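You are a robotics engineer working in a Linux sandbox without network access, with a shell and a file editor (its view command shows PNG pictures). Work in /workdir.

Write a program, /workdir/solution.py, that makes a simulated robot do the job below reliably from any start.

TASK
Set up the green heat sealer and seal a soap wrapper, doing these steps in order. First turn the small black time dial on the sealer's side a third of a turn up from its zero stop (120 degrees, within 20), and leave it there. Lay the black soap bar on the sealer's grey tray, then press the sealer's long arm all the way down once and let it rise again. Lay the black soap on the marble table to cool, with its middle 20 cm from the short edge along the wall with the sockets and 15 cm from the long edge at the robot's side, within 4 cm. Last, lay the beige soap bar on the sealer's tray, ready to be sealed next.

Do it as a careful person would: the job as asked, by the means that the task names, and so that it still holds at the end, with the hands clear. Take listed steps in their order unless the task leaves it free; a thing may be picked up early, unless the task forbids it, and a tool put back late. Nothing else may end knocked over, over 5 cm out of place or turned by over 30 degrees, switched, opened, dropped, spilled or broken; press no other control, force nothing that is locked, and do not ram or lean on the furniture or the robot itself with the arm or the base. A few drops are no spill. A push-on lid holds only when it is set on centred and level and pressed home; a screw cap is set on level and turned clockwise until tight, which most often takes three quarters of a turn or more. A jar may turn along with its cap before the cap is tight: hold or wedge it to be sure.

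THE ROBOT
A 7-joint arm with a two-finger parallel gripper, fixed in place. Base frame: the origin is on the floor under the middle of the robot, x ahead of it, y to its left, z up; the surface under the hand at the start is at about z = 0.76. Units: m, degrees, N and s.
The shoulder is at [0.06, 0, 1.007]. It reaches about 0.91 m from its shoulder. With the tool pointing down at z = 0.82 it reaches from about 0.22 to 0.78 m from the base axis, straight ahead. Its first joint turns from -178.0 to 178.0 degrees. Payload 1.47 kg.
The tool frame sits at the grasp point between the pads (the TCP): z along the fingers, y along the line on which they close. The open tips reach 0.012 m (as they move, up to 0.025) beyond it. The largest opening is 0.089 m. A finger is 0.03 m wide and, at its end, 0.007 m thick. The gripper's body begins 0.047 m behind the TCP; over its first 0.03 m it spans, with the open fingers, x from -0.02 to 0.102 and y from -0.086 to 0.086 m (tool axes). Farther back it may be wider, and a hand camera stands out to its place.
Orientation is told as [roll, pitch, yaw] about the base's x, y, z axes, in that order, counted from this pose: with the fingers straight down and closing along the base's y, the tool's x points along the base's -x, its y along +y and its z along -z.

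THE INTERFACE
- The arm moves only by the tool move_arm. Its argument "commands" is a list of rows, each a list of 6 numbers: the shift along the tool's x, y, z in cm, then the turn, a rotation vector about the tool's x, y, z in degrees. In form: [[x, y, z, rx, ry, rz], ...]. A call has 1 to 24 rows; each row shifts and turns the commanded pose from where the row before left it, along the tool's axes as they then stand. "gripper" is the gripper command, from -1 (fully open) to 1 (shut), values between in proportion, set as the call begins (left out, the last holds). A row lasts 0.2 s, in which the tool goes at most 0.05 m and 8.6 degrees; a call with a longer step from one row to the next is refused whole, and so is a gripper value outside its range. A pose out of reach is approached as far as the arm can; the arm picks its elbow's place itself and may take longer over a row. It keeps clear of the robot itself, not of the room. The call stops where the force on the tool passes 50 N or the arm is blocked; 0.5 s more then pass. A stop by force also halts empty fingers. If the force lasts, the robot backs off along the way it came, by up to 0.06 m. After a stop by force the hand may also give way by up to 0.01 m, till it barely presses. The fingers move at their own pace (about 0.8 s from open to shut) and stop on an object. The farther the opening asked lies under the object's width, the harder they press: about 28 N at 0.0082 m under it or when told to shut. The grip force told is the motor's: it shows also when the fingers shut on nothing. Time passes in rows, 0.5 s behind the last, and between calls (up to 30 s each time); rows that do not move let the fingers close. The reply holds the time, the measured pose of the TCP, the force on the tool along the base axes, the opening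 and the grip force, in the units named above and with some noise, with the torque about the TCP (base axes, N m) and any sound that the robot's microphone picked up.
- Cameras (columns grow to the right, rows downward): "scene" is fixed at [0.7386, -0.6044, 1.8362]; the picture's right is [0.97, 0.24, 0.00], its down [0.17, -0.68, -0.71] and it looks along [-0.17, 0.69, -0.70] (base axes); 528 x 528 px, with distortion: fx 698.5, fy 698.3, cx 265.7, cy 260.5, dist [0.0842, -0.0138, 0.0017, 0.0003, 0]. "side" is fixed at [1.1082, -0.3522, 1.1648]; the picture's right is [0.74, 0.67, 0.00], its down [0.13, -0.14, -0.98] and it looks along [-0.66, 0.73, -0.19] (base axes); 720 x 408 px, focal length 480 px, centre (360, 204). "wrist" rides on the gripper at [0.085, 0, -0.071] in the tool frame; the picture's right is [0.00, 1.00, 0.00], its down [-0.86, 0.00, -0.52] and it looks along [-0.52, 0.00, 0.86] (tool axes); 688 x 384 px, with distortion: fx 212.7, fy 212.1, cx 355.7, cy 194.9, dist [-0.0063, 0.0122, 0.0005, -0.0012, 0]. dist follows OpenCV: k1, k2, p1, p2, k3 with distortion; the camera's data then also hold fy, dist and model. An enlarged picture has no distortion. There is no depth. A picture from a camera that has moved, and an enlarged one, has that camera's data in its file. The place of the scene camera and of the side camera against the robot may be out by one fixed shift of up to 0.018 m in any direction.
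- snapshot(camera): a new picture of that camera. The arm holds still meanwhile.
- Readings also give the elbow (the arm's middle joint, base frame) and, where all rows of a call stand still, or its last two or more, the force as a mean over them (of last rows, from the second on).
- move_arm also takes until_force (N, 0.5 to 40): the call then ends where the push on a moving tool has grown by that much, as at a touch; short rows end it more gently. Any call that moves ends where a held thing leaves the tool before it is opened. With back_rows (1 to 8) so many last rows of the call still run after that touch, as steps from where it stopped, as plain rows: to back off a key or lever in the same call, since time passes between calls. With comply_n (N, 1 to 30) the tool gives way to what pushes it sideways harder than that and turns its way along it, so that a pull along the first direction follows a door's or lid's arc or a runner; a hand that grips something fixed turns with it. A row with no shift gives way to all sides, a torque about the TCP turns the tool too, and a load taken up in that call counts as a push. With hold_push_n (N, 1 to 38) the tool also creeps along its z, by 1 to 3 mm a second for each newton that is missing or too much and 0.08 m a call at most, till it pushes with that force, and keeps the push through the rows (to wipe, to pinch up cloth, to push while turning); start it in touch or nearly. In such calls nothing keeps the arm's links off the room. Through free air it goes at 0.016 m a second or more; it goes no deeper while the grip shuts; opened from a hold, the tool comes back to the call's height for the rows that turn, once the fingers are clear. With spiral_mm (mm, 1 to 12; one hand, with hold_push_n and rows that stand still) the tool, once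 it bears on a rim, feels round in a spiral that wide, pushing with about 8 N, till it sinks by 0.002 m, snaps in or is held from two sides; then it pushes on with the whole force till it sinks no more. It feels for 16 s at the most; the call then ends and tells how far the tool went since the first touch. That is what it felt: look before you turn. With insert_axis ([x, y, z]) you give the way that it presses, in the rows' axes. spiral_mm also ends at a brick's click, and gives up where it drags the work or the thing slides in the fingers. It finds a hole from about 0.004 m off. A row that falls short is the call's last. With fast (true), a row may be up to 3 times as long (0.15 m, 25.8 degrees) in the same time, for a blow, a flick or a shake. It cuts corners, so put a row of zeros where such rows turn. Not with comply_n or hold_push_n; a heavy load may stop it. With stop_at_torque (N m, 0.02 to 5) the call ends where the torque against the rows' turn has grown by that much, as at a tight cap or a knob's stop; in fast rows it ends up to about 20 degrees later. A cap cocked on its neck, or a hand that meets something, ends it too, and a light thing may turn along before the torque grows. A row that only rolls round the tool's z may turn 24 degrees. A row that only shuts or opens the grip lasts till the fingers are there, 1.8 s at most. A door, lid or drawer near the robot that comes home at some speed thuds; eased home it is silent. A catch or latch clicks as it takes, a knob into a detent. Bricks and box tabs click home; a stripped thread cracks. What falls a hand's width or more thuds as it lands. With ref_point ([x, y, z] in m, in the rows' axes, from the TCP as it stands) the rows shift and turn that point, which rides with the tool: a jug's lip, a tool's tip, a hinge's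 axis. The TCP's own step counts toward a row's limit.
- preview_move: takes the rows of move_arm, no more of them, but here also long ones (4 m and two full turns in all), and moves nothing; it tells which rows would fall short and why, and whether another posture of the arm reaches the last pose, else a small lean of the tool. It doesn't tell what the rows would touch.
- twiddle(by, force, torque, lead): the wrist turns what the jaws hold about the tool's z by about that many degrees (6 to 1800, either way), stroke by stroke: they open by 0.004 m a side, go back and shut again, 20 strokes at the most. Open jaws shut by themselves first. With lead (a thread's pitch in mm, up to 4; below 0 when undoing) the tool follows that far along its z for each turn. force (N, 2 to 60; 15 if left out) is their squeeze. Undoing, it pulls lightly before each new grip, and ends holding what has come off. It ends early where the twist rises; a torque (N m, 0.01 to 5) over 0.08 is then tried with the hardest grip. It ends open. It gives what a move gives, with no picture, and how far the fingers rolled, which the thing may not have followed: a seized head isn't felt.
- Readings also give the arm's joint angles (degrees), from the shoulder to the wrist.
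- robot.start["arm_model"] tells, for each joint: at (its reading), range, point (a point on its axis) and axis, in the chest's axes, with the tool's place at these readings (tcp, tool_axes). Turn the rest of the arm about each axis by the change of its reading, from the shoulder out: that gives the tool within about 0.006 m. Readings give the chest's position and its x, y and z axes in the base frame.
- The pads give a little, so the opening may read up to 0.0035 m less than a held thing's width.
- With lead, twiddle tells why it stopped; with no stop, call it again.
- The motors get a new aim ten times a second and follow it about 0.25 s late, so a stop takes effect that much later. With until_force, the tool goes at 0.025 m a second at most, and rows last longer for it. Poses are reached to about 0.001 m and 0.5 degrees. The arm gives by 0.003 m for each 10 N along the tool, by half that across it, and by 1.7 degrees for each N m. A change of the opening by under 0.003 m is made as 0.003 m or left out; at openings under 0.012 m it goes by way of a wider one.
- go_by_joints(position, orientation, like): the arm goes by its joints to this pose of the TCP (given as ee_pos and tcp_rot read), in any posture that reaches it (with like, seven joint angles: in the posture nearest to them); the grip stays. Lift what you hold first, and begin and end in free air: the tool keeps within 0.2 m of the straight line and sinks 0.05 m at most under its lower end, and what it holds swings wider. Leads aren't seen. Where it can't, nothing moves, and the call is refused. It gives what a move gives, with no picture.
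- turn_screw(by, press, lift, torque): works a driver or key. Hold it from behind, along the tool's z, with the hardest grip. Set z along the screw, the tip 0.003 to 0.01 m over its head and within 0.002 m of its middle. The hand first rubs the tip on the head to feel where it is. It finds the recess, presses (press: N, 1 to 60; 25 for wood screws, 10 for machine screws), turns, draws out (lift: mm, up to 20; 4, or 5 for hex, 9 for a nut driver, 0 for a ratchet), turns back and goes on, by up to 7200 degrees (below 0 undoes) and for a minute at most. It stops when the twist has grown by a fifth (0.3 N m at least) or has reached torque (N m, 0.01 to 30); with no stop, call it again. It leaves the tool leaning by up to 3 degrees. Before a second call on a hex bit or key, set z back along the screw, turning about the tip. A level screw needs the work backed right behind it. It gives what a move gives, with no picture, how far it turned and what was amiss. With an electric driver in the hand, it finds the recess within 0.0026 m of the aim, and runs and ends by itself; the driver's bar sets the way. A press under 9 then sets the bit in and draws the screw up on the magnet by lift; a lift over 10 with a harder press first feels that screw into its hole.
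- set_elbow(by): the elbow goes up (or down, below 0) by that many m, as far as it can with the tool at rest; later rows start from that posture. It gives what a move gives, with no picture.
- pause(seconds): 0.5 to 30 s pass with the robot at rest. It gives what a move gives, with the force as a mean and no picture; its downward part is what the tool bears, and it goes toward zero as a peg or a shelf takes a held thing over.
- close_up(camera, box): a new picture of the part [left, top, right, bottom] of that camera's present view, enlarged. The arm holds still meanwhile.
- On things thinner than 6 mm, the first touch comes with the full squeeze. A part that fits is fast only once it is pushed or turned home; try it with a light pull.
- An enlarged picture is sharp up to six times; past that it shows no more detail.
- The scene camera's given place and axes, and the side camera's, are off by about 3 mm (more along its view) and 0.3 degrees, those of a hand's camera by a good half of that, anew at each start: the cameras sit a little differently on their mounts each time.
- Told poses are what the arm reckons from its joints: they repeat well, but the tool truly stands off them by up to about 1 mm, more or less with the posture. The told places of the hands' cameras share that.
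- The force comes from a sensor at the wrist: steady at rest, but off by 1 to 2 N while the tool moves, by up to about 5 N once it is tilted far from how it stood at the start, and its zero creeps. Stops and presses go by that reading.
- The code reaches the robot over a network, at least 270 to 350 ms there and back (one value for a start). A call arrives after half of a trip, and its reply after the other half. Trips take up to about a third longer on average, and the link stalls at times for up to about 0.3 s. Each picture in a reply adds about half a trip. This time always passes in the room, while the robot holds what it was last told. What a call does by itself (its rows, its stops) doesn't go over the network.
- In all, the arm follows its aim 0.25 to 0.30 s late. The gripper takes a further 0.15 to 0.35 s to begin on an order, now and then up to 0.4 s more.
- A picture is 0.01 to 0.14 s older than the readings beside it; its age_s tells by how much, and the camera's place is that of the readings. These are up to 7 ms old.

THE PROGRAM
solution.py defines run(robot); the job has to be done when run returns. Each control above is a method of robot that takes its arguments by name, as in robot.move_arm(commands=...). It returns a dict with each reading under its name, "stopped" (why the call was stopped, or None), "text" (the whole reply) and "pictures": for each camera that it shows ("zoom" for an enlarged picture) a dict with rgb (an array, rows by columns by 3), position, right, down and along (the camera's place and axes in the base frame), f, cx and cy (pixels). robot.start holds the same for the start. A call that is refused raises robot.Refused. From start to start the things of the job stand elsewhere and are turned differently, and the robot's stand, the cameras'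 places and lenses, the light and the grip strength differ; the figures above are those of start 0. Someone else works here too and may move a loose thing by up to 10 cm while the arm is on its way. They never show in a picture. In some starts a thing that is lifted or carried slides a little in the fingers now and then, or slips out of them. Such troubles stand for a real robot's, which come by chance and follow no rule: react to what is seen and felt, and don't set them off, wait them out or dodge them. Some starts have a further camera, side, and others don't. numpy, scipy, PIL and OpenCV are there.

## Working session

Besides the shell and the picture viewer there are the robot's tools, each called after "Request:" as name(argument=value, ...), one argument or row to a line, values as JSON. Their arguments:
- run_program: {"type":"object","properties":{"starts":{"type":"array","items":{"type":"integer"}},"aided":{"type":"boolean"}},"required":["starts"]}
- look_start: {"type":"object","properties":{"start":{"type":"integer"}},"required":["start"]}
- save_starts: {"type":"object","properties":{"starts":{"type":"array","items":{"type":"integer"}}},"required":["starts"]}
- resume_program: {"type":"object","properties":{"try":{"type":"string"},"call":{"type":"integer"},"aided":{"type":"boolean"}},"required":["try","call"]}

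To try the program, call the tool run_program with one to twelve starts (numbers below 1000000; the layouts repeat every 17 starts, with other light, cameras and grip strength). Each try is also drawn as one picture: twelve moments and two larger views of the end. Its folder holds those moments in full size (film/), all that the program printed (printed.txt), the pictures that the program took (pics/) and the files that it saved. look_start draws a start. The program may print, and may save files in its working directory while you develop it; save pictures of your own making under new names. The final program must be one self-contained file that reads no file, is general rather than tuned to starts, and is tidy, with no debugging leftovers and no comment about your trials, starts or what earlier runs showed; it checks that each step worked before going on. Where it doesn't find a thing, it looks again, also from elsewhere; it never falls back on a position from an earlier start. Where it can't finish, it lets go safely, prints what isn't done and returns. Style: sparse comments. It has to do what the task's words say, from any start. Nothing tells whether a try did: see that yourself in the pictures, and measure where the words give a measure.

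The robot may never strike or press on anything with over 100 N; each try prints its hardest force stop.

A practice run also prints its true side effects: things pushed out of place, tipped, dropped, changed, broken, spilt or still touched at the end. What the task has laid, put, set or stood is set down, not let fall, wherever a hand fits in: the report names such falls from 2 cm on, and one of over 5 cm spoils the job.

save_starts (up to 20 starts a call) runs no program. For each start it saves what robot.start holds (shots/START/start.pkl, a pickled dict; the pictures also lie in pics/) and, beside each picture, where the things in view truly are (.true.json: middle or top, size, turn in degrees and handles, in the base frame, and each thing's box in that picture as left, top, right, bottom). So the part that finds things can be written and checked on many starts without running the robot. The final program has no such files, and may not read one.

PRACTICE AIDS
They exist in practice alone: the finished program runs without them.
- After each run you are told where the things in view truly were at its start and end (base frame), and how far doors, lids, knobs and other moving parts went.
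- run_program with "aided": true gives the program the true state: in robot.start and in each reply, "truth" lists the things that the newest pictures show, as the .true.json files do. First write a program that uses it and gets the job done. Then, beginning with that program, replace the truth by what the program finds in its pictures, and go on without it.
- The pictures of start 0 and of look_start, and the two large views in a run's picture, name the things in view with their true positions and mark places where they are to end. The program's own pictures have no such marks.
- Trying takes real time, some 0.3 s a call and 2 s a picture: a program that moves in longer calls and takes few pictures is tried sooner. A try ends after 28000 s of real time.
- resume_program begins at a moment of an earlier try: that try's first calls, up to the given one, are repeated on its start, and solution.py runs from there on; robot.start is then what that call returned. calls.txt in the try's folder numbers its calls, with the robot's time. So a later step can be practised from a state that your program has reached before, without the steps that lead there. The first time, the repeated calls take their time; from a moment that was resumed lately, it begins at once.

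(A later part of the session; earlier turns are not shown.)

```bash
cd /workdir && ls && wc -l src/*.py && cat src/e_job.py
```

```text
__pycache__
build.sh
dev
pics
runs
shots
solution.py
src
start0
  161 src/a_geometry.py
  370 src/b_vision.py
  116 src/c_arm.py
  213 src/d_plan.py
  401 src/e_job.py
 1261 total


# --------------------------------------------------------------------- job

SURVEY_VIEWS = [hand([0.47, 0.03, 1.20], 0, 15), hand([0.55, 0.03, 1.22], 10, 28),
                hand([0.42, -0.12, 1.22], -20, 12), hand([0.42, 0.05, 1.12], 25, 15)]
DIAL_SWING = (-30.0, 10.0)  # the tray is in the hand's way beyond this
DIAL_OPENING = 0.034


def line(start, end, step):
    count = int(np.linalg.norm(end.p - start.p) / step) + 1
    return [end.shifted((start.p - end.p) * k / count) for k in range(count - 1, -1, -1)]


def carried_along(grasp, before, after):
    """The grasp moved as the bar's estimate has; the bar's two ends are alike."""
    spin = min((after.R @ np.diag(s) @ before.R.T for s in SIGNS if s.prod() > 0), key=lambda R: -np.trace(R))
    return replace(grasp, p=after.p + spin @ (grasp.p - before.p), R=spin @ grasp.R)


def other(colour):
    return COLOURS[1 - COLOURS.index(colour)]


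class Job:
    def __init__(self, robot):
        self.arm = Arm(robot)
        self.work = None
        self.held_width = None

    # Looking

    def survey(self):
        arm = self.arm
        arm.move(arm.swung(arm.pose, SURVEY_VIEWS[0].p), gripper=-1)
        for view in SURVEY_VIEWS:
            arm.go_by_joints(view)
            picture = arm.picture()
            marble = marble_colour(picture, [0.42, 0.03, TABLE_Z])
            sealer, match = find_sealer(picture, marble)
            corner = find_corner(picture, sealer) if match > 0.65 else None
            if corner:
                self.work = Workplace(arm, picture, marble, sealer, corner)
                return
        raise Unfinished("the sealer and the table's corner can't be seen")

    def unwind(self, shape):
        """High over the open table there is room to bring the joints back to their plain posture."""
        arm, high = self.arm, self.table_views()[0]
        arm.follow(self.work.route(arm.swung(arm.pose, high.p), shape, 0.03))
        if arm.pose.p[2] > TABLE_Z + 0.18:
            arm.go_by_joints(high)

    def travel(self, goal, opening=MAX_OPENING):
        shape = np.vstack([hand_shape(self.arm.opening), hand_shape(opening)])
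        for attempt in range(3):
            if attempt or self.arm.wound_up():
                self.unwind(shape)
            if self.arm.follow(self.work.route(goal, shape, 0.03), gripper=grip_command(opening)):
                return
        raise Unfinished("the arm can't get to where it has to be")

    def look(self, *colours):
        return self.work.spot_soaps(self.arm.picture(), colours or COLOURS)

    def sealer_views(self):
        return [self.work.sealer @ hand(*view) for view in
                (([-0.02, -0.13, 0.36], 0, 32), ([0.0, -0.14, 0.27], -90, -15), ([-0.12, -0.20, 0.42], 10, 30))]

    def table_views(self):
        return [self.work.corner @ hand(*view) for view in
                (([0.25, -0.38, 0.42], 0, 15), ([0.22, -0.22, 0.28], 0, 10), ([0.28, -0.62, 0.34], -20, 15))]

    def inspect_sealer(self):
        """Find the whole sealer afresh; returns the bars in sight and the lever's angle."""
        work = self.work
        for view in self.sealer_views():
            self.travel(view)
            picture = self.arm.picture()
            sealer = work.spot_sealer(picture)
            if sealer:
                return work.spot_soaps(picture, COLOURS), lever_angle(picture, work.marble, sealer)
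        raise Unfinished("the sealer with its arm up can't be seen")

    def locate(self, colour):
        """Search for a bar from one view after another."""
        self.work.soaps.pop(colour, None)
        for view in self.table_views()[:1] + self.sealer_views()[:2] + self.table_views()[1:]:
            self.travel(view)
            if colour in self.look():
                return self.work.soaps[colour]
        raise Unfinished(f"the {colour} soap can't be found")

    def rise(self, opening):
        """Open the fingers and go straight up as far as there is room."""
        self.arm.grip(opening)
        self.held_width = None
        self.arm.move(self.arm.pose.shifted(CARRY_HEIGHT * Z), step=0.012)
        points, height = self.arm.pose(hand_shape(opening)), 0.0
        while height < HOVER - CARRY_HEIGHT and self.work.clearance(points + (height + 0.013) * Z, None) > 0.003:
            height += 0.013
        self.arm.move(self.arm.pose.shifted(height * Z))

    # The dial

    def dial_pose(self, swing, back=0.0, standoff=0.003):
        """Fingers either side of the knob, slanting so that the hand's body clears the housing."""
        corner = np.array([-FINGER_HALF, 0, fingertip(2 * KNOB_RADIUS) + back])
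        fingers = hand([0, -standoff, -0.002], -90, -25) @ Pose(-corner, np.eye(3))
        return self.work.sealer @ Pose(np.zeros(3), turn(Y, swing)) @ fingers

    def dial_arc(self, first, last, degrees):
        return [self.dial_pose(a) for a in np.linspace(first, last, int(abs(last - first) / degrees) + 2)[1:]]

    def read_dial(self, back):
        """Look at the dial from close by; returns its turn from the zero stop, or None."""
        work = self.work
        self.arm.move(self.dial_pose(0, back), gripper=grip_command(DIAL_OPENING + 0.012))
        picture = self.arm.picture()
        work.spot_soaps(picture, COLOURS)
        zoom = self.arm.close_up(picture, work.sealer.p, 0.05)
        sealer, match = find_dial(zoom, work.marble, work.sealer)
        if match < 0.55 or np.linalg.norm(sealer.p - work.sealer.p) > 0.025:
            return None
        # A picture tells distance less well than direction, so the table's height has half a say.
        work.sealer = sealer.shifted((work.corner.p[2] + DIAL_HEIGHT - sealer.p[2]) / 2 * Z)
        pointer = read_pointer(zoom, sealer)
        return None if pointer is None else pointer - POINTER_AT_ZERO

    def feel_for_label(self, swing):
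        """Touch the housing beside the knob with the fingertips to learn just how far away it is."""
        arm, work = self.arm, self.work
        start = self.dial_pose(swing, standoff=0.009)
        arm.move(self.dial_pose(swing, 0.04, 0.009), gripper=grip_command(DIAL_OPENING))
        if not arm.move(start, step=0.004, until_force=6):
            return False
        if arm.follow(line(arm.pose, self.dial_pose(swing, standoff=-0.006), 0.0007), until_force=2.5):
            return False
        inward = work.sealer.R[:, 1]
        work.sealer = work.sealer.shifted(inward * (inward @ (arm.pose.p - self.dial_pose(swing, standoff=0).p)))
        return arm.move(self.dial_pose(swing))

    def stroke(self, first, last):
        """Grip the knob, centre on it by how the hand is drawn aside, turn it and let go."""
        arm, work, aimed = self.arm, self.work, self.dial_pose(first)
        arm.grip(2 * KNOB_RADIUS - 0.008)
        turned = abs(arm.opening - 2 * KNOB_RADIUS) < 0.004
        if turned:
            closing = aimed.R[:, 1]
            work.sealer = work.sealer.shifted(closing * (closing @ (arm.pose.p - aimed.p)))
            turned = arm.follow(self.dial_arc(first, last, 4), aimed=aimed, until_force=20)
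        arm.grip(DIAL_OPENING)
        return turned

    def turn_dial(self, by):
        arm = self.arm
        strokes = int(abs(by) / (np.ptp(DIAL_SWING) + 2)) + 1
        first, last = sorted((DIAL_SWING[1] - abs(by) / strokes, DIAL_SWING[1]), reverse=by < 0)
        going = self.feel_for_label(first) and self.stroke(first, last)
        for _ in range(strokes - 1):
            going = (going and arm.follow(self.dial_arc(last, first, 7), aimed=self.dial_pose(last))
                     and self.stroke(first, last))
        arm.move(arm.pose @ Pose(-0.04 * Z, np.eye(3)), step=0.01)

    def bars_at_dial(self):
        points = np.vstack([self.dial_pose(swing, back, 0.006)(hand_shape(DIAL_OPENING))
                            for swing in DIAL_SWING for back in (0, 0.03)])
        return [colour for colour, soap in self.work.soaps.items() if soap.distance(points).min() < 0.008]

    def set_dial(self):
        for _ in range(4):
            self.inspect_sealer()
            self.travel(self.dial_pose(0, 0.12), DIAL_OPENING + 0.012)
            if self.read_dial(0.12) is None:
                continue
            for _ in range(3):
                setting = None if self.bars_at_dial() else self.read_dial(0.045)
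                if setting is None:
                    break
                if abs(setting - DIAL_TURN) < 7:
                    self.arm.move(self.dial_pose(0, 0.12))
                    return
                self.turn_dial(DIAL_TURN - setting)
            self.arm.move(self.dial_pose(0, 0.12))
            for colour in self.bars_at_dial():
                self.put_aside(colour)
        raise Unfinished("the dial doesn't come to its setting")

    # The soap

    def holding(self):
        return self.held_width is not None and abs(self.arm.opening - self.held_width) < 0.006

    def aim(self, colour, grasp):
        """The grasp corrected by a new look at the bar; None if that has gone or lies too far off."""
        work, before = self.work, self.work.soaps[colour]
        if colour not in self.look():
            del work.soaps[colour]
            return None
        moved = carried_along(grasp, before, work.soaps[colour])
        close = np.linalg.norm(moved.p - grasp.p) < 0.012 and moved.angle_to(grasp) < 8
        return moved if close and work.grasp_crowding(colour, moved) < np.inf else None

    def pick(self, colour, grasp):
        """Close in on the bar, checking at each stage that it is still there; the final grasp or None."""
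        arm, work = self.arm, self.work
        self.travel(grasp.shifted(HOVER * Z), grasp.opening)
        for _ in range(2):
            grasp = self.aim(colour, grasp)
            if grasp is None or not arm.move(grasp.shifted(CARRY_HEIGHT * Z), step=0.015):
                return None
        if not arm.move(grasp, step=0.003, until_force=5):
            return None
        expected = work.soaps[colour]
        if np.linalg.norm(self.look(colour).get(colour, expected).p - expected.p) > 0.02:
            return None
        work.soaps[colour] = expected
        arm.grip(0.0)
        self.held_width = grasp.width
        return grasp if self.holding() else None

    def carry(self, colour, goal, shape):
        for attempt in range(3):
            if attempt == 2:
                self.unwind(shape)
            if not self.holding() or self.arm.follow(self.work.route(goal, shape, 0.018, colour)):
                return self.holding()
        raise Unfinished(f"the arm can't carry the {colour} soap to its place")

    def lower(self, pose):
        """Go down until the bar rests on something; returns how far above the pose that was."""
        arm, near = self.arm, pose.shifted(0.015 * Z)
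        free = arm.steady_force()[2]
        for _ in range(3):
            way = line(arm.pose, near, 0.003) if arm.pose.p[2] > near.p[2] else [arm.pose]
            touched = not arm.follow(way + line(way[-1], pose.shifted(-0.008 * Z), 0.0012), until_force=4)
            if not touched or not self.holding() or arm.steady_force()[2] - free > 0.7:
                break
        return arm.pose.p[2] - pose.p[2]

    def lay(self, colour, grasp, spots):
        """Carry the gripped bar to a spot and set it down; False if it left the fingers on the way."""
        arm, work = self.arm, self.work
        held = grasp.inverse() @ work.soaps.pop(colour)
        shape = np.vstack([hand_shape(grasp.width), held.samples()])
        way_out = work.way_out(grasp @ held)
        if way_out.any():
            arm.move(arm.pose.shifted(way_out + 0.008 * Z), step=0.004, until_force=5)
        arm.move(arm.pose.shifted(CARRY_HEIGHT * Z), step=0.008)
        for choice in (spots, spots, work.spare_spots, work.spare_spots):
            _, pose = work.plan_placing(colour, grasp, held, choice())
            if pose is None:
                continue
            if not self.carry(colour, pose.shifted(CARRY_HEIGHT * Z), shape):
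                return False
            picture, sealer = arm.picture(), work.sealer
            if choice == work.tray_spots:
                work.spot_sealer(picture)
            work.spot_soaps(picture, [other(colour)])
            if work.sealer is not sealer or work.placing_crowding(colour, pose, held, grasp.width) == np.inf:
                continue
            if self.lower(pose) < 0.019 or not self.holding():
                return self.holding()
            arm.move(pose.shifted(CARRY_HEIGHT * Z), step=0.008)
        raise Unfinished(f"there is no free place for the {colour} soap")

    def transfer(self, colour, grasp, spots):
        """One go at moving a bar; returns where it is then seen to lie if it was properly set down."""
        taken = self.pick(colour, grasp)
        if taken is None:
            self.work.failed_grasps.append(grasp)
        laid = taken is not None and self.lay(colour, taken, spots)
        if self.held_width or self.arm.pose.p[2] < grasp.p[2] + HOVER / 2:
            self.rise(release_opening(grasp.width) if taken else grasp.opening)
            if colour not in self.look():
                self.locate(colour)
        return self.work.soaps[colour] if laid else None

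    def plan(self, colour, spots):
        if colour not in self.work.soaps:
            self.locate(colour)
        return self.work.plan_grasp(colour, spots())

    def put_aside(self, colour):
        for _ in range(6):
            grasp = self.plan(colour, self.work.spare_spots)
            if grasp is None:
                break
            if self.transfer(colour, grasp, self.work.spare_spots):
                return
        raise Unfinished(f"the {colour} soap can't be taken up")

    def bring(self, colour, spots, in_place):
        soaps = self.work.soaps
        for _ in range(12):
            grasp = self.plan(colour, spots)
            if grasp is None:
                places = [spots()[0][1], soaps[colour].p]
                neighbour = soaps.get(other(colour))
                in_the_way = neighbour is not None and neighbour.distance(np.array(places)).min() < 0.075
                self.put_aside(other(colour) if in_the_way else colour)
                continue
            soap = self.transfer(colour, grasp, spots)
            if soap and in_place(soap):
                return
        raise Unfinished(f"the {colour} soap doesn't get to its place")

    def load(self, colour):
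        self.bring(colour, self.work.tray_spots, self.work.on_tray)

    def cool(self):
        self.bring("black", self.work.cooling_spots, self.work.cooling)

    # The lever

    def press_pose(self, angle, above=0.0):
        """The edge of the shut fingertips on the lever's handle, slanting no more than the reach needs."""
        def on_handle(lever, gap, tilt):
            edge = hand(lever_frame(lever)([HANDLE_REACH, 0, HANDLE_TOP + gap]), 15, tilt)
            return self.work.sealer @ edge @ Pose(np.array([FINGER_HALF, 0, -fingertip(0)]), np.eye(3))

        return on_handle(angle, above, next((t for t in (40, 48, 56) if self.arm.reaches(on_handle(0, 0, t))), 62))

    def touch_handle(self):
        """With the black soap seen on the tray, bring the fingertips down onto the handle."""
        arm, work = self.arm, self.work
        for _ in range(5):
            seen, _ = self.inspect_sealer()
            if not work.on_tray(seen.get("black") or self.locate("black")):
                self.load("black")
                continue
            self.travel(self.press_pose(LEVER_RAISED, 0.04), 0.0)
            arm.move(self.press_pose(LEVER_RAISED, 0.015), step=0.01, until_force=5)
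            touched = not arm.move(self.press_pose(LEVER_RAISED - 3), step=0.002, until_force=2)
            if touched and abs(arm.pose.p[2] - self.press_pose(LEVER_RAISED).p[2]) < 0.008:
                return
            arm.move(self.press_pose(LEVER_RAISED, 0.04), step=0.01)
        raise Unfinished("the sealer's handle can't be felt")

    def press_home(self):
        """Follow the lever's arc down and ease on until it bears on the housing; True if it does."""
        arm = self.arm
        arm.follow([self.press_pose(a) for a in np.arange(LEVER_RAISED - 1, 0, -1)], until_force=15)
        spring = arm.steady_force()[2]
        for _ in range(5):
            arm.move(arm.pose.shifted(-0.007 * Z), step=0.0005)
            if arm.steady_force(1.0)[2] - spring > 3.5:
                return arm.pose.p[2] - self.press_pose(0).p[2] < 0.007
        return False

    def seal(self):
        arm = self.arm
        self.touch_handle()
        home = self.press_home()
        rising = [self.press_pose(a) for a in np.arange(1, LEVER_RAISED + 1, 1.5)]
        arm.follow([pose for pose in rising if pose.p[2] > arm.pose.p[2]])
        arm.move(self.press_pose(LEVER_RAISED, 0.05), step=0.01)
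        if not home:
            raise Unfinished("the sealer's arm doesn't go all the way down")
        if self.inspect_sealer()[1] < LEVER_RAISED - 6:
            raise Unfinished("the sealer's arm hasn't risen again")

    # The end

    def check_result(self):
        work = self.work
        for _ in range(3):
            if not work.cooling(self.locate("black")):
                self.cool()
            elif not work.on_tray(self.inspect_sealer()[0].get("beige") or self.locate("beige")):
                self.load("beige")
            else:
                return
        raise Unfinished("the soaps don't stay in their places")

    def let_go(self):
        arm = self.arm
        if self.holding():
            arm.move(arm.pose.shifted(-0.15 * Z), step=0.002, until_force=4)
        if self.held_width:
            self.rise(release_opening(self.held_width))


def run(robot):
    job = Job(robot)
    steps = [("find the sealer and the table", job.survey),
             ("set the dial", job.set_dial),
             ("lay the black soap on the tray", lambda: job.load("black")),
             ("press the sealer's arm", job.seal),
             ("lay the black soap out to cool", job.cool),
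             ("lay the beige soap on the tray", lambda: job.load("beige")),
             ("check that both soaps are in place", job.check_result)]
    for number, (_, step) in enumerate(steps):
        try:
            step()
        except Exception as trouble:
            job.let_go()
            print(f"Stopped: {trouble}. Not done: {'; '.join(name for name, _ in steps[number:])}.")
            return
    print("Done: the dial is set, the black soap is sealed and cooling, the beige soap is on the tray.")
```

```bash
cd /workdir && cat src/b_vision.py
```

```text
# ------------------------------------------------------------------ vision

class Picture:
    """A wrist picture in log colours (brightness, red over green, green over blue)."""

    def __init__(self, data, tool, opening):
        self.eye = np.array(data["position"], float)
        self.axes = np.array([data["right"], data["down"], data["along"]], float)
        self.focal = np.array([data["f"], data.get("fy", data["f"])], float)
        self.centre = np.array([data["cx"], data["cy"]], float)
        self.dist = np.zeros(5) if data.get("dist") is None else np.array(data["dist"], float)
        log = np.log(cv2.GaussianBlur(np.asarray(data["rgb"], np.float32), (0, 0), 0.7) + 4)
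        self.colours = np.dstack([log.mean(2), log[..., 0] - log[..., 1], log[..., 1] - log[..., 2]])
        self.size = np.array(log.shape[1::-1])
        self.open_view = np.full(log.shape[:2], 255, np.uint8)
        for part in finger_boxes(opening):
            fill(self.open_view, self.project((tool @ part.grown(0.003)).corners()), 0)

    def project(self, points):
        c = (np.asarray(points) - self.eye) @ self.axes.T
        x, y = np.moveaxis(c[..., :2] / np.maximum(c[..., 2:], 1e-3), -1, 0)
        k1, k2, p1, p2, k3 = self.dist
        r2 = np.minimum(x * x + y * y, 4.0)
        gain = 1 + r2 * (k1 + r2 * (k2 + r2 * k3))
        skew = np.clip([x * y, x * x, y * y], -4, 4)
        x = x * gain + 2 * p1 * skew[0] + p2 * (r2 + 2 * skew[1])
        y = y * gain + 2 * p2 * skew[0] + p1 * (r2 + 2 * skew[2])
        return np.clip(np.stack([x, y], -1) * self.focal + self.centre, -2e4, 2e4)


class Sheet:
    """A picture resampled on the x-y plane of a frame."""

    def __init__(self, picture, frame, size, step):
        self.eye, self.frame, self.step = picture.eye, frame, step
        self.middle = np.round(np.array(size) / step / 2)
        u, v = np.meshgrid(*[np.arange(-m, m + 1) * step for m in self.middle])
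        self.points = frame(np.dstack([u, v, 0 * u]))
        pixels = picture.project(self.points).astype(np.float32)
        self.colours = cv2.remap(picture.colours, pixels, None, cv2.INTER_LINEAR,
                                 borderMode=cv2.BORDER_REPLICATE)
        self.seen = cv2.remap(picture.open_view, pixels, None, cv2.INTER_NEAREST) > 0

    @classmethod
    def facing(cls, picture, point, size, step):
        normal = unit(point - picture.eye)
        u = unit(np.cross(picture.axes[1] + 0.3 * picture.axes[0], normal))
        frame = Pose(point, np.column_stack([u, np.cross(normal, u), normal]))
        return cls(picture, frame, (size, size), step)

    def pixels(self, points):
        eye = (self.eye - self.frame.p) @ self.frame.R
        rays = (points - self.eye) @ self.frame.R
        scale = np.abs(eye[2]) / np.maximum(-np.sign(eye[2]) * rays[:, 2:], 1e-3)
        return np.clip((eye[:2] + rays[:, :2] * scale) / self.step + self.middle, -2e4, 2e4)

    def paint(self, shapes):
        """Class map of convex shapes, given as (class, points) from back to front."""
        classes = np.zeros(self.seen.shape, np.uint8)
        for value, points in shapes:
            fill(classes, self.pixels(points), value)
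        return classes


def fill(image, pixels, value):
    hull = cv2.convexHull(np.round(pixels * 16).astype(np.int32))
    cv2.fillConvexPoly(image, hull, value, cv2.LINE_8, 4)


def ramp(values, zero, one):
    return np.clip((values - zero) / (one - zero), 0, 1)


def maximise(score, start, steps):
    start, steps = np.array(start, float), np.array(steps, float)
    for scale in (1.0, 0.3):
        simplex = np.vstack([np.zeros(len(start)), scale * np.eye(len(start))])
        best = minimize(lambda d: -score(start + d * steps), simplex[0], method="Nelder-Mead",
                        options={"initial_simplex": simplex, "xatol": 0.02, "fatol": 1e-4})
        start = start + best.x * steps
    return start, -best.fun


def overlap(mask, evidence, seen):
    """Soft intersection over union of a painted mask and a map of evidence from 0 to 1."""
    mask = mask & seen
    common = evidence[mask].sum()
    return common / (np.count_nonzero(mask) + evidence[seen].sum() - common + 1e-6)


def marble_colour(picture, point):
    sheet = Sheet(picture, level(point), (0.25, 0.45), 0.005)
    return np.median(sheet.colours[sheet.seen], axis=0)


def greenness(sheet, marble):
    light, red, yellow = np.moveaxis(sheet.colours - marble, -1, 0)
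    return ramp(red, -0.10, -0.22) * ramp(light, -2.0, -1.6) * ramp(yellow, -0.22, -0.16)


def sealer_match(sheet, evidence, sealer, angle=LEVER_RAISED):
    shapes = [(1, sealer(part.grown(-ROUNDING).corners())) if name in ("housing", "cheeks", "lever")
              else (0, sealer(part.corners())) for name, part in sealer_boxes(angle).items()]
    return overlap(sheet.paint(shapes) > 0, evidence, sheet.seen)


def find_sealer(picture, marble, guess=None):
    """Fit the sealer's outline to the green in a picture; returns its frame and the match."""
    middle = np.array([0.09, 0.04, 0.05])
    if guess is None:
        wide = Sheet(picture, level([0.6, 0, TABLE_Z + DIAL_HEIGHT + middle[2]]), (1.2, 1.8), 0.005)
        green = ((greenness(wide, marble) > 0.5) & wide.seen).astype(np.uint8)
        count, blobs, stats, _ = cv2.connectedComponentsWithStats(green)
        if count < 2:
            return None, 0.0
        spot = wide.points[blobs == 1 + np.argmax(stats[1:, cv2.CC_STAT_AREA])].mean(0)
        yaws = range(-180, 180, 30)
    else:
        spot, yaws = guess(middle), [bearing(guess.R[:, 0])]
    sheet = Sheet.facing(picture, spot, 0.6, 0.004 if guess is None else 0.002)
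    evidence = greenness(sheet, marble)

    def frame(v):
        return level([v[0], v[1], spot[2]], v[2]) @ level(-middle)

    def score(v):
        return sealer_match(sheet, evidence, frame(v))

    starts = sorted(([*spot[:2], yaw] for yaw in yaws), key=score)[-4:]
    v, match = max((maximise(score, s, [0.02, 0.02, 10]) for s in starts), key=lambda r: r[1])
    return frame(v), match


def lever_angle(picture, marble, sealer):
    sheet = Sheet.facing(picture, sealer([0.1, 0.04, 0.07]), 0.6, 0.002)
    evidence = greenness(sheet, marble)
    return max(range(0, 28), key=lambda angle: sealer_match(sheet, evidence, sealer, angle))


def knob_outline():
    rings = ((KNOB_RADIUS, 0.0005), (KNOB_RADIUS, KNOB_LENGTH - 0.0035), (KNOB_RADIUS - 0.0015, KNOB_LENGTH))
    return np.array([turn(Y, a) @ [0, -depth, radius] for radius, depth in rings for a in range(0, 360, 10)])


def find_dial(picture, marble, sealer):
    """Refine the sealer's place on the dial's white label and black knob."""
    label = np.array([[x, -0.0005, z] for x in (-LABEL_HALF, LABEL_HALF) for z in (-LABEL_HALF, LABEL_HALF)])
    knob = knob_outline()
    housing = sealer_boxes()["housing"].corners()
    match = 0.0
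    for size, step, stride in ((0.10, 0.0008, 0.005), (0.06, 0.00025, 0.001)):
        sheet = Sheet.facing(picture, sealer.p, size, step)
        green = greenness(sheet, marble)
        light = sheet.colours[..., 0] - np.median(sheet.colours[..., 0][green >= green.max() / 2])
        white, black = ramp(light, 0.0, 0.4) * (1 - green), ramp(light, -0.2, -0.55) * (1 - green)
        evidence = np.stack([np.full_like(green, 0.45), green, white, black]) * sheet.seen
        rows, columns = np.indices(green.shape)

        def frame(v, base=sealer):
            return base.shifted(sheet.frame.R @ v)

        def score(v):
            at = frame(v)
            classes = sheet.paint([(1, at(housing)), (2, at(label)), (3, at(knob))])
            return evidence[classes, rows, columns].sum() / (sheet.seen.sum() + 1)

        v, _ = maximise(score, [0, 0, 0], [stride, stride, 2 * stride])
        sealer = frame(v)
        classes = sheet.paint([(2, sealer(label)), (3, sealer(knob))])
        match = min(e[(classes == k) & sheet.seen].sum() / np.count_nonzero(classes == k)
                    for k, e in ((2, white), (3, black)))
    return sealer, match


def read_pointer(picture, sealer):
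    """The white mark's angle, clockwise from straight up, or None."""
    face = sealer @ Pose(np.array([0, -KNOB_LENGTH, 0]), np.column_stack([X, Z, -Y]))
    sheet = Sheet(picture, face, (0.03, 0.03), 0.0002)
    u, v = np.moveaxis(face.inverse()(sheet.points)[..., :2], -1, 0)
    disc = np.hypot(u, v) < 0.8 * KNOB_RADIUS
    light = sheet.colours[..., 0]
    mark = disc & (light > np.median(light[disc]) + 0.6)
    count, blobs, stats, _ = cv2.connectedComponentsWithStats(mark.astype(np.uint8))
    if count < 2:
        return None
    mark = blobs == 1 + np.argmax(stats[1:, cv2.CC_STAT_AREA])
    if not 8e-6 < mark.sum() * sheet.step ** 2 < 4e-5:
        return None
    spots = np.array([v[mark], u[mark]])
    axis = np.linalg.eigh(np.cov(spots))[1][:, 1]
    return bearing(axis * np.sign(axis @ spots.mean(1)))


def find_corner(picture, sealer):
    """Frame at the table's corner, x along the wall and y toward it, from the two edges; or None."""
    def near_edge(yaw):
        sheet = Sheet(picture, level(sealer([-0.35, -0.25, -DIAL_HEIGHT]), yaw), (0.5, 0.8), 0.002)
        light, seen = sheet.colours[..., 0], sheet.seen
        rise = ramp(light[:, 4:] - light[:, :-4], 0.2, 0.8) * (seen[:, 4:] & seen[:, :-4])
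        lengths = cv2.GaussianBlur(rise.sum(0)[None] * sheet.step, (7, 1), 0)[0]
        offset = (np.argmax(lengths) + 2 - sheet.middle[0]) * sheet.step
        return lengths @ lengths, lengths.max(), sheet.frame @ level([offset, 0, 0])

    yaw = bearing(sealer.R[:, 0])
    for spread in (np.arange(-15, 16, 1.5), np.arange(-1, 1.1, 0.25)):
        yaw = max(yaw + spread, key=lambda a: near_edge(a)[0])
    _, length, edge = near_edge(yaw)

    # The marble is brighter and warmer than the gap behind it.
    sheet = Sheet(picture, edge @ level([0.15, 0.37, 0]), (0.26, 0.36), 0.002)
    warmth = sheet.colours @ [1, 0, 2]
    drops = np.median((warmth[:-5] - warmth[5:]) * (sheet.seen[:-5] & sheet.seen[5:]), axis=1)
    if length < 0.22 or drops.max() < 0.15:
        return None
    return sheet.frame @ level([-0.15, (np.argmax(drops) + 2.5 - sheet.middle[1]) * sheet.step, 0])


def soapness(sheet, marble, colour):
    """Evidence from 0 to 1 for the soap's bare ends, against their surroundings."""
    light, red, yellow = np.moveaxis(sheet.colours - marble, -1, 0)
    if colour == "black":
        ground = np.clip(np.median(light[sheet.seen]), -1.2, 0) if sheet.seen.any() else 0.0
        kernel = np.ones((2 * round(0.03 / sheet.step) + 1,) * 2, np.uint8)
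        dip = cv2.morphologyEx(np.minimum(light, ground + 0.1), cv2.MORPH_BLACKHAT, kernel) / (1 + 0.3 * ground)
        return ramp(dip, 0.35, 0.85) * ramp(np.abs(red), 0.2, 0.12) * sheet.seen
    tint = yellow - np.maximum(red, 0)
    plain = sheet.seen & (np.abs(tint) < 0.05) & (np.abs(red) < 0.11)
    reach = 0.05 / sheet.step
    size = (2 * round(reach) + 1,) * 2
    around = cv2.blur(tint * plain, size) / (cv2.blur(plain.astype(np.float32), size) + 0.05)
    return ramp(tint - around, 0.025, 0.075) * ramp(np.abs(red), 0.11, 0.07) * ramp(light, -1.2, -0.9) * sheet.seen


def soap_spots(sheet, evidence, count):
    """The likeliest (place, yaw) of two bare ends with a paper band between them."""
    best, best_yaw = np.full(evidence.shape, -1.0, np.float32), np.zeros(evidence.shape)
    middle = round(0.03 / sheet.step)
    for yaw in range(0, 180, 15):
        R = turn(Z, yaw)[:2, :2] / sheet.step
        kernel = np.zeros((2 * middle + 1,) * 2, np.float32)
        fill(kernel, SIGNS[::2, :2] * [0.007, 0.022] @ R.T + middle, 1)
        ends = cv2.filter2D(evidence.astype(np.float32), -1, kernel / kernel.sum())

        def at(x, y):
            return np.roll(ends, -np.round(R @ [x, y]).astype(int)[::-1], (0, 1))

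        beside = sum(at(x, y) for x in (-0.03, 0.03) for y in (-0.056, 0.056)) / 4
        score = np.minimum(at(0.03, 0), at(-0.03, 0)) - ends - 0.5 * beside
        best_yaw[score > best] = yaw
        best = np.maximum(best, score)
    spots = []
    while len(spots) < count and best.max() > 0.15:
        row, column = np.unravel_index(np.argmax(best), best.shape)
        spots.append((sheet.points[row, column], best_yaw[row, column] + bearing(sheet.frame.R[:, 0])))
        cv2.circle(best, (int(column), int(row)), round(0.04 / sheet.step), -1, -1)
    return spots


def rounded(lo, hi, radius=0.003):
    part = box(lo, hi)
    return np.vstack([part(SIGNS * (part.half - radius * (1 - axis))) for axis in (X, Y, Z)])


PAPER, ENDS = 1, (2, 3)
SOAP_SLABS = [(ENDS[0], rounded(-SOAP / 2, [-BAND / 2, *SOAP[1:] / 2])),
              (ENDS[1], rounded([BAND / 2, *-SOAP[1:] / 2], SOAP / 2)),
              (PAPER, box([-BAND / 2, *-SOAP[1:] / 2], [BAND / 2, *SOAP[1:] / 2]).corners())]


def widened(mask, cells):
    return cv2.dilate(mask.astype(np.uint8), np.ones((2 * cells + 1,) * 2, np.uint8)) > 0


def soap_match(sheet, evidence, classes, colour):
    """How well a painted bar explains the picture, from 0 to 1."""
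    light = sheet.colours[..., 0]
    bare, paper = (classes > PAPER) & sheet.seen, (classes == PAPER) & sheet.seen
    if not paper.any() or min(evidence[classes == end].sum() for end in ENDS) <= 0.12 * bare.sum():
        return 0.0
    shown = np.count_nonzero(bare | paper) / np.count_nonzero(classes)
    match = overlap(bare, evidence, sheet.seen & widened(classes, 6)) * ramp(shown, 0.6, 0.9)
    contrast = np.median(light[paper]) - np.median(light[bare])
    if colour != "black":
        return match * ramp(contrast, -0.3, -0.1)

    # Bare marble between two dark things looks like the band, but has no print on it.
    ink = cv2.morphologyEx(light, cv2.MORPH_BLACKHAT, np.ones((11, 11), np.uint8))[~widened(~paper, 6)]
    printed = ramp(np.percentile(ink, 85), 0.012, 0.028) if ink.size else 0.0
    return match * ramp(contrast, 0.3, 0.6) * (0.7 + 0.3 * printed)


def fit_soap(picture, marble, colour, spot, yaw, floor):
    """Fit the bar lying flat, standing on an edge or resting askew; returns its box and the match."""
    sheet = Sheet.facing(picture, np.array([*spot[:2], floor + SOAP[2] / 2]), 0.17, 0.001)
    evidence = soapness(sheet, marble, colour)
    near = np.linalg.norm(sheet.points - sheet.frame.p, axis=-1) < 0.075

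    def painted(pose):
        slabs = [(kind, pose(points)) for kind, points in SOAP_SLABS]
        return sheet.paint(sorted(slabs, key=lambda slab: -np.linalg.norm(slab[1].mean(0) - sheet.eye)))

    def fitted(pose_of, start, steps):
        v, _ = maximise(lambda v: overlap(painted(pose_of(v)) > PAPER, evidence, sheet.seen & near), start, steps)
        return pose_of(v), soap_match(sheet, evidence, painted(pose_of(v)), colour)

    def resting(height, tipped):
        return fitted(lambda v: Pose(np.array([v[0], v[1], floor + height / 2]), turn(Z, v[2]) @ tipped),
                      [*spot[:2], yaw], [0.006, 0.006, 8])

    flat, match = resting(SOAP[2], np.eye(3))
    pose = flat
    if match < 0.72:
        def askew(v):
            R = flat.R @ Rotation.from_rotvec(v[3:], degrees=True).as_matrix()
            p = flat.p + sheet.frame.R @ v[:3]
            lowest = np.abs(R[2]) @ SOAP / 2
            return Pose(np.array([*p[:2], np.clip(p[2], floor + lowest, floor + lowest + 0.035)]), R)

        others = [resting(SOAP[1], turn(X, 90)), fitted(askew, np.zeros(6), [0.004, 0.004, -0.015, 20, 20, 5])]
        pose, match = max([(flat, match)] + [(p, m - 0.08) for p, m in others], key=lambda r: r[1])
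    return Box(pose.p, pose.R, SOAP / 2), match


def find_soap(picture, marble, colour, sealer):
    """The best match for a bar on the table or on the tray, as (box, match)."""
    table, tray = sealer.p[2] - DIAL_HEIGHT, sealer((TRAY_LO + TRAY_HI) / 2)
    tray[2] = sealer.p[2] + TRAY_HI[2]
    found = (None, 0.0)
    for middle, size in (([0.52, 0.05, table], (0.8, 1.0)), (tray, (0.26, 0.26))):
        sheet = Sheet(picture, level(middle + SOAP[2] * Z), size, 0.002)
        for spot, yaw in soap_spots(sheet, soapness(sheet, marble, colour), 2):
            local = sealer.inverse()(spot)[:2]
            if np.all((local > TRAY_LO[:2]) & (local < TRAY_HI[:2])) == (middle is tray):
                found = max(found, fit_soap(picture, marble, colour, spot, yaw, middle[2]), key=lambda r: r[1])
    return found


class Relief:
    """Whatever a mask on a sheet shows, taken to stand out of that plane by a given height."""

    def __init__(self, sheet, mask, height):
        self.sheet, self.height = sheet, height
        mask = cv2.morphologyEx((mask & sheet.seen).astype(np.uint8), cv2.MORPH_OPEN, np.ones((2, 2), np.uint8))
        mask = cv2.morphologyEx(mask, cv2.MORPH_CLOSE, np.ones((9, 9), np.uint8))
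        self.gaps = np.minimum(cv2.distanceTransform(1 - mask, cv2.DIST_L2, 3) * sheet.step, 1.0)

    def distance(self, points):
        local = self.sheet.frame.inverse()(points)
        cells = np.round(local[:, :2] / self.sheet.step + self.sheet.middle).astype(int)
        inside = np.clip(cells, 0, 2 * self.sheet.middle.astype(int))
        gaps = self.gaps[inside[:, 1], inside[:, 0]] + np.linalg.norm(cells - inside, axis=1) * self.sheet.step
        return np.hypot(gaps, np.maximum(local[:, 2] - self.height, 0))


def find_clutter(picture, marble, corner, known):
    """Things on the table other than the known boxes."""
    sheet = Sheet(picture, corner @ level([0.36, -0.41, 0]), (0.70, 0.80), 0.003)
    light, red, yellow = np.moveaxis(cv2.blur(sheet.colours - marble, (2, 2)), -1, 0)
    texture = cv2.morphologyEx(light, cv2.MORPH_GRADIENT, np.ones((3, 3), np.uint8))
    odd = (np.hypot(red, yellow) > 0.1) | (texture > 0.3)
    explained = sheet.paint([(1, part.grown(0.008).corners()) for part in known]) > 0
    return Relief(sheet, odd & ~explained, CLUTTER_HEIGHT)


def find_plugs(picture, corner):
    """Dark plugs and cords on the wall."""
    wall = corner @ Pose(np.array([0.35, WALL_GAP, 0.17]), np.column_stack([X, Z, -Y]))
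    sheet = Sheet(picture, wall, (0.70, 0.28), 0.003)
    dip = cv2.morphologyEx(sheet.colours[..., 0], cv2.MORPH_BLACKHAT, np.ones((35, 35), np.uint8))
    return Relief(sheet, dip > 0.6, PLUG_DEPTH)
```

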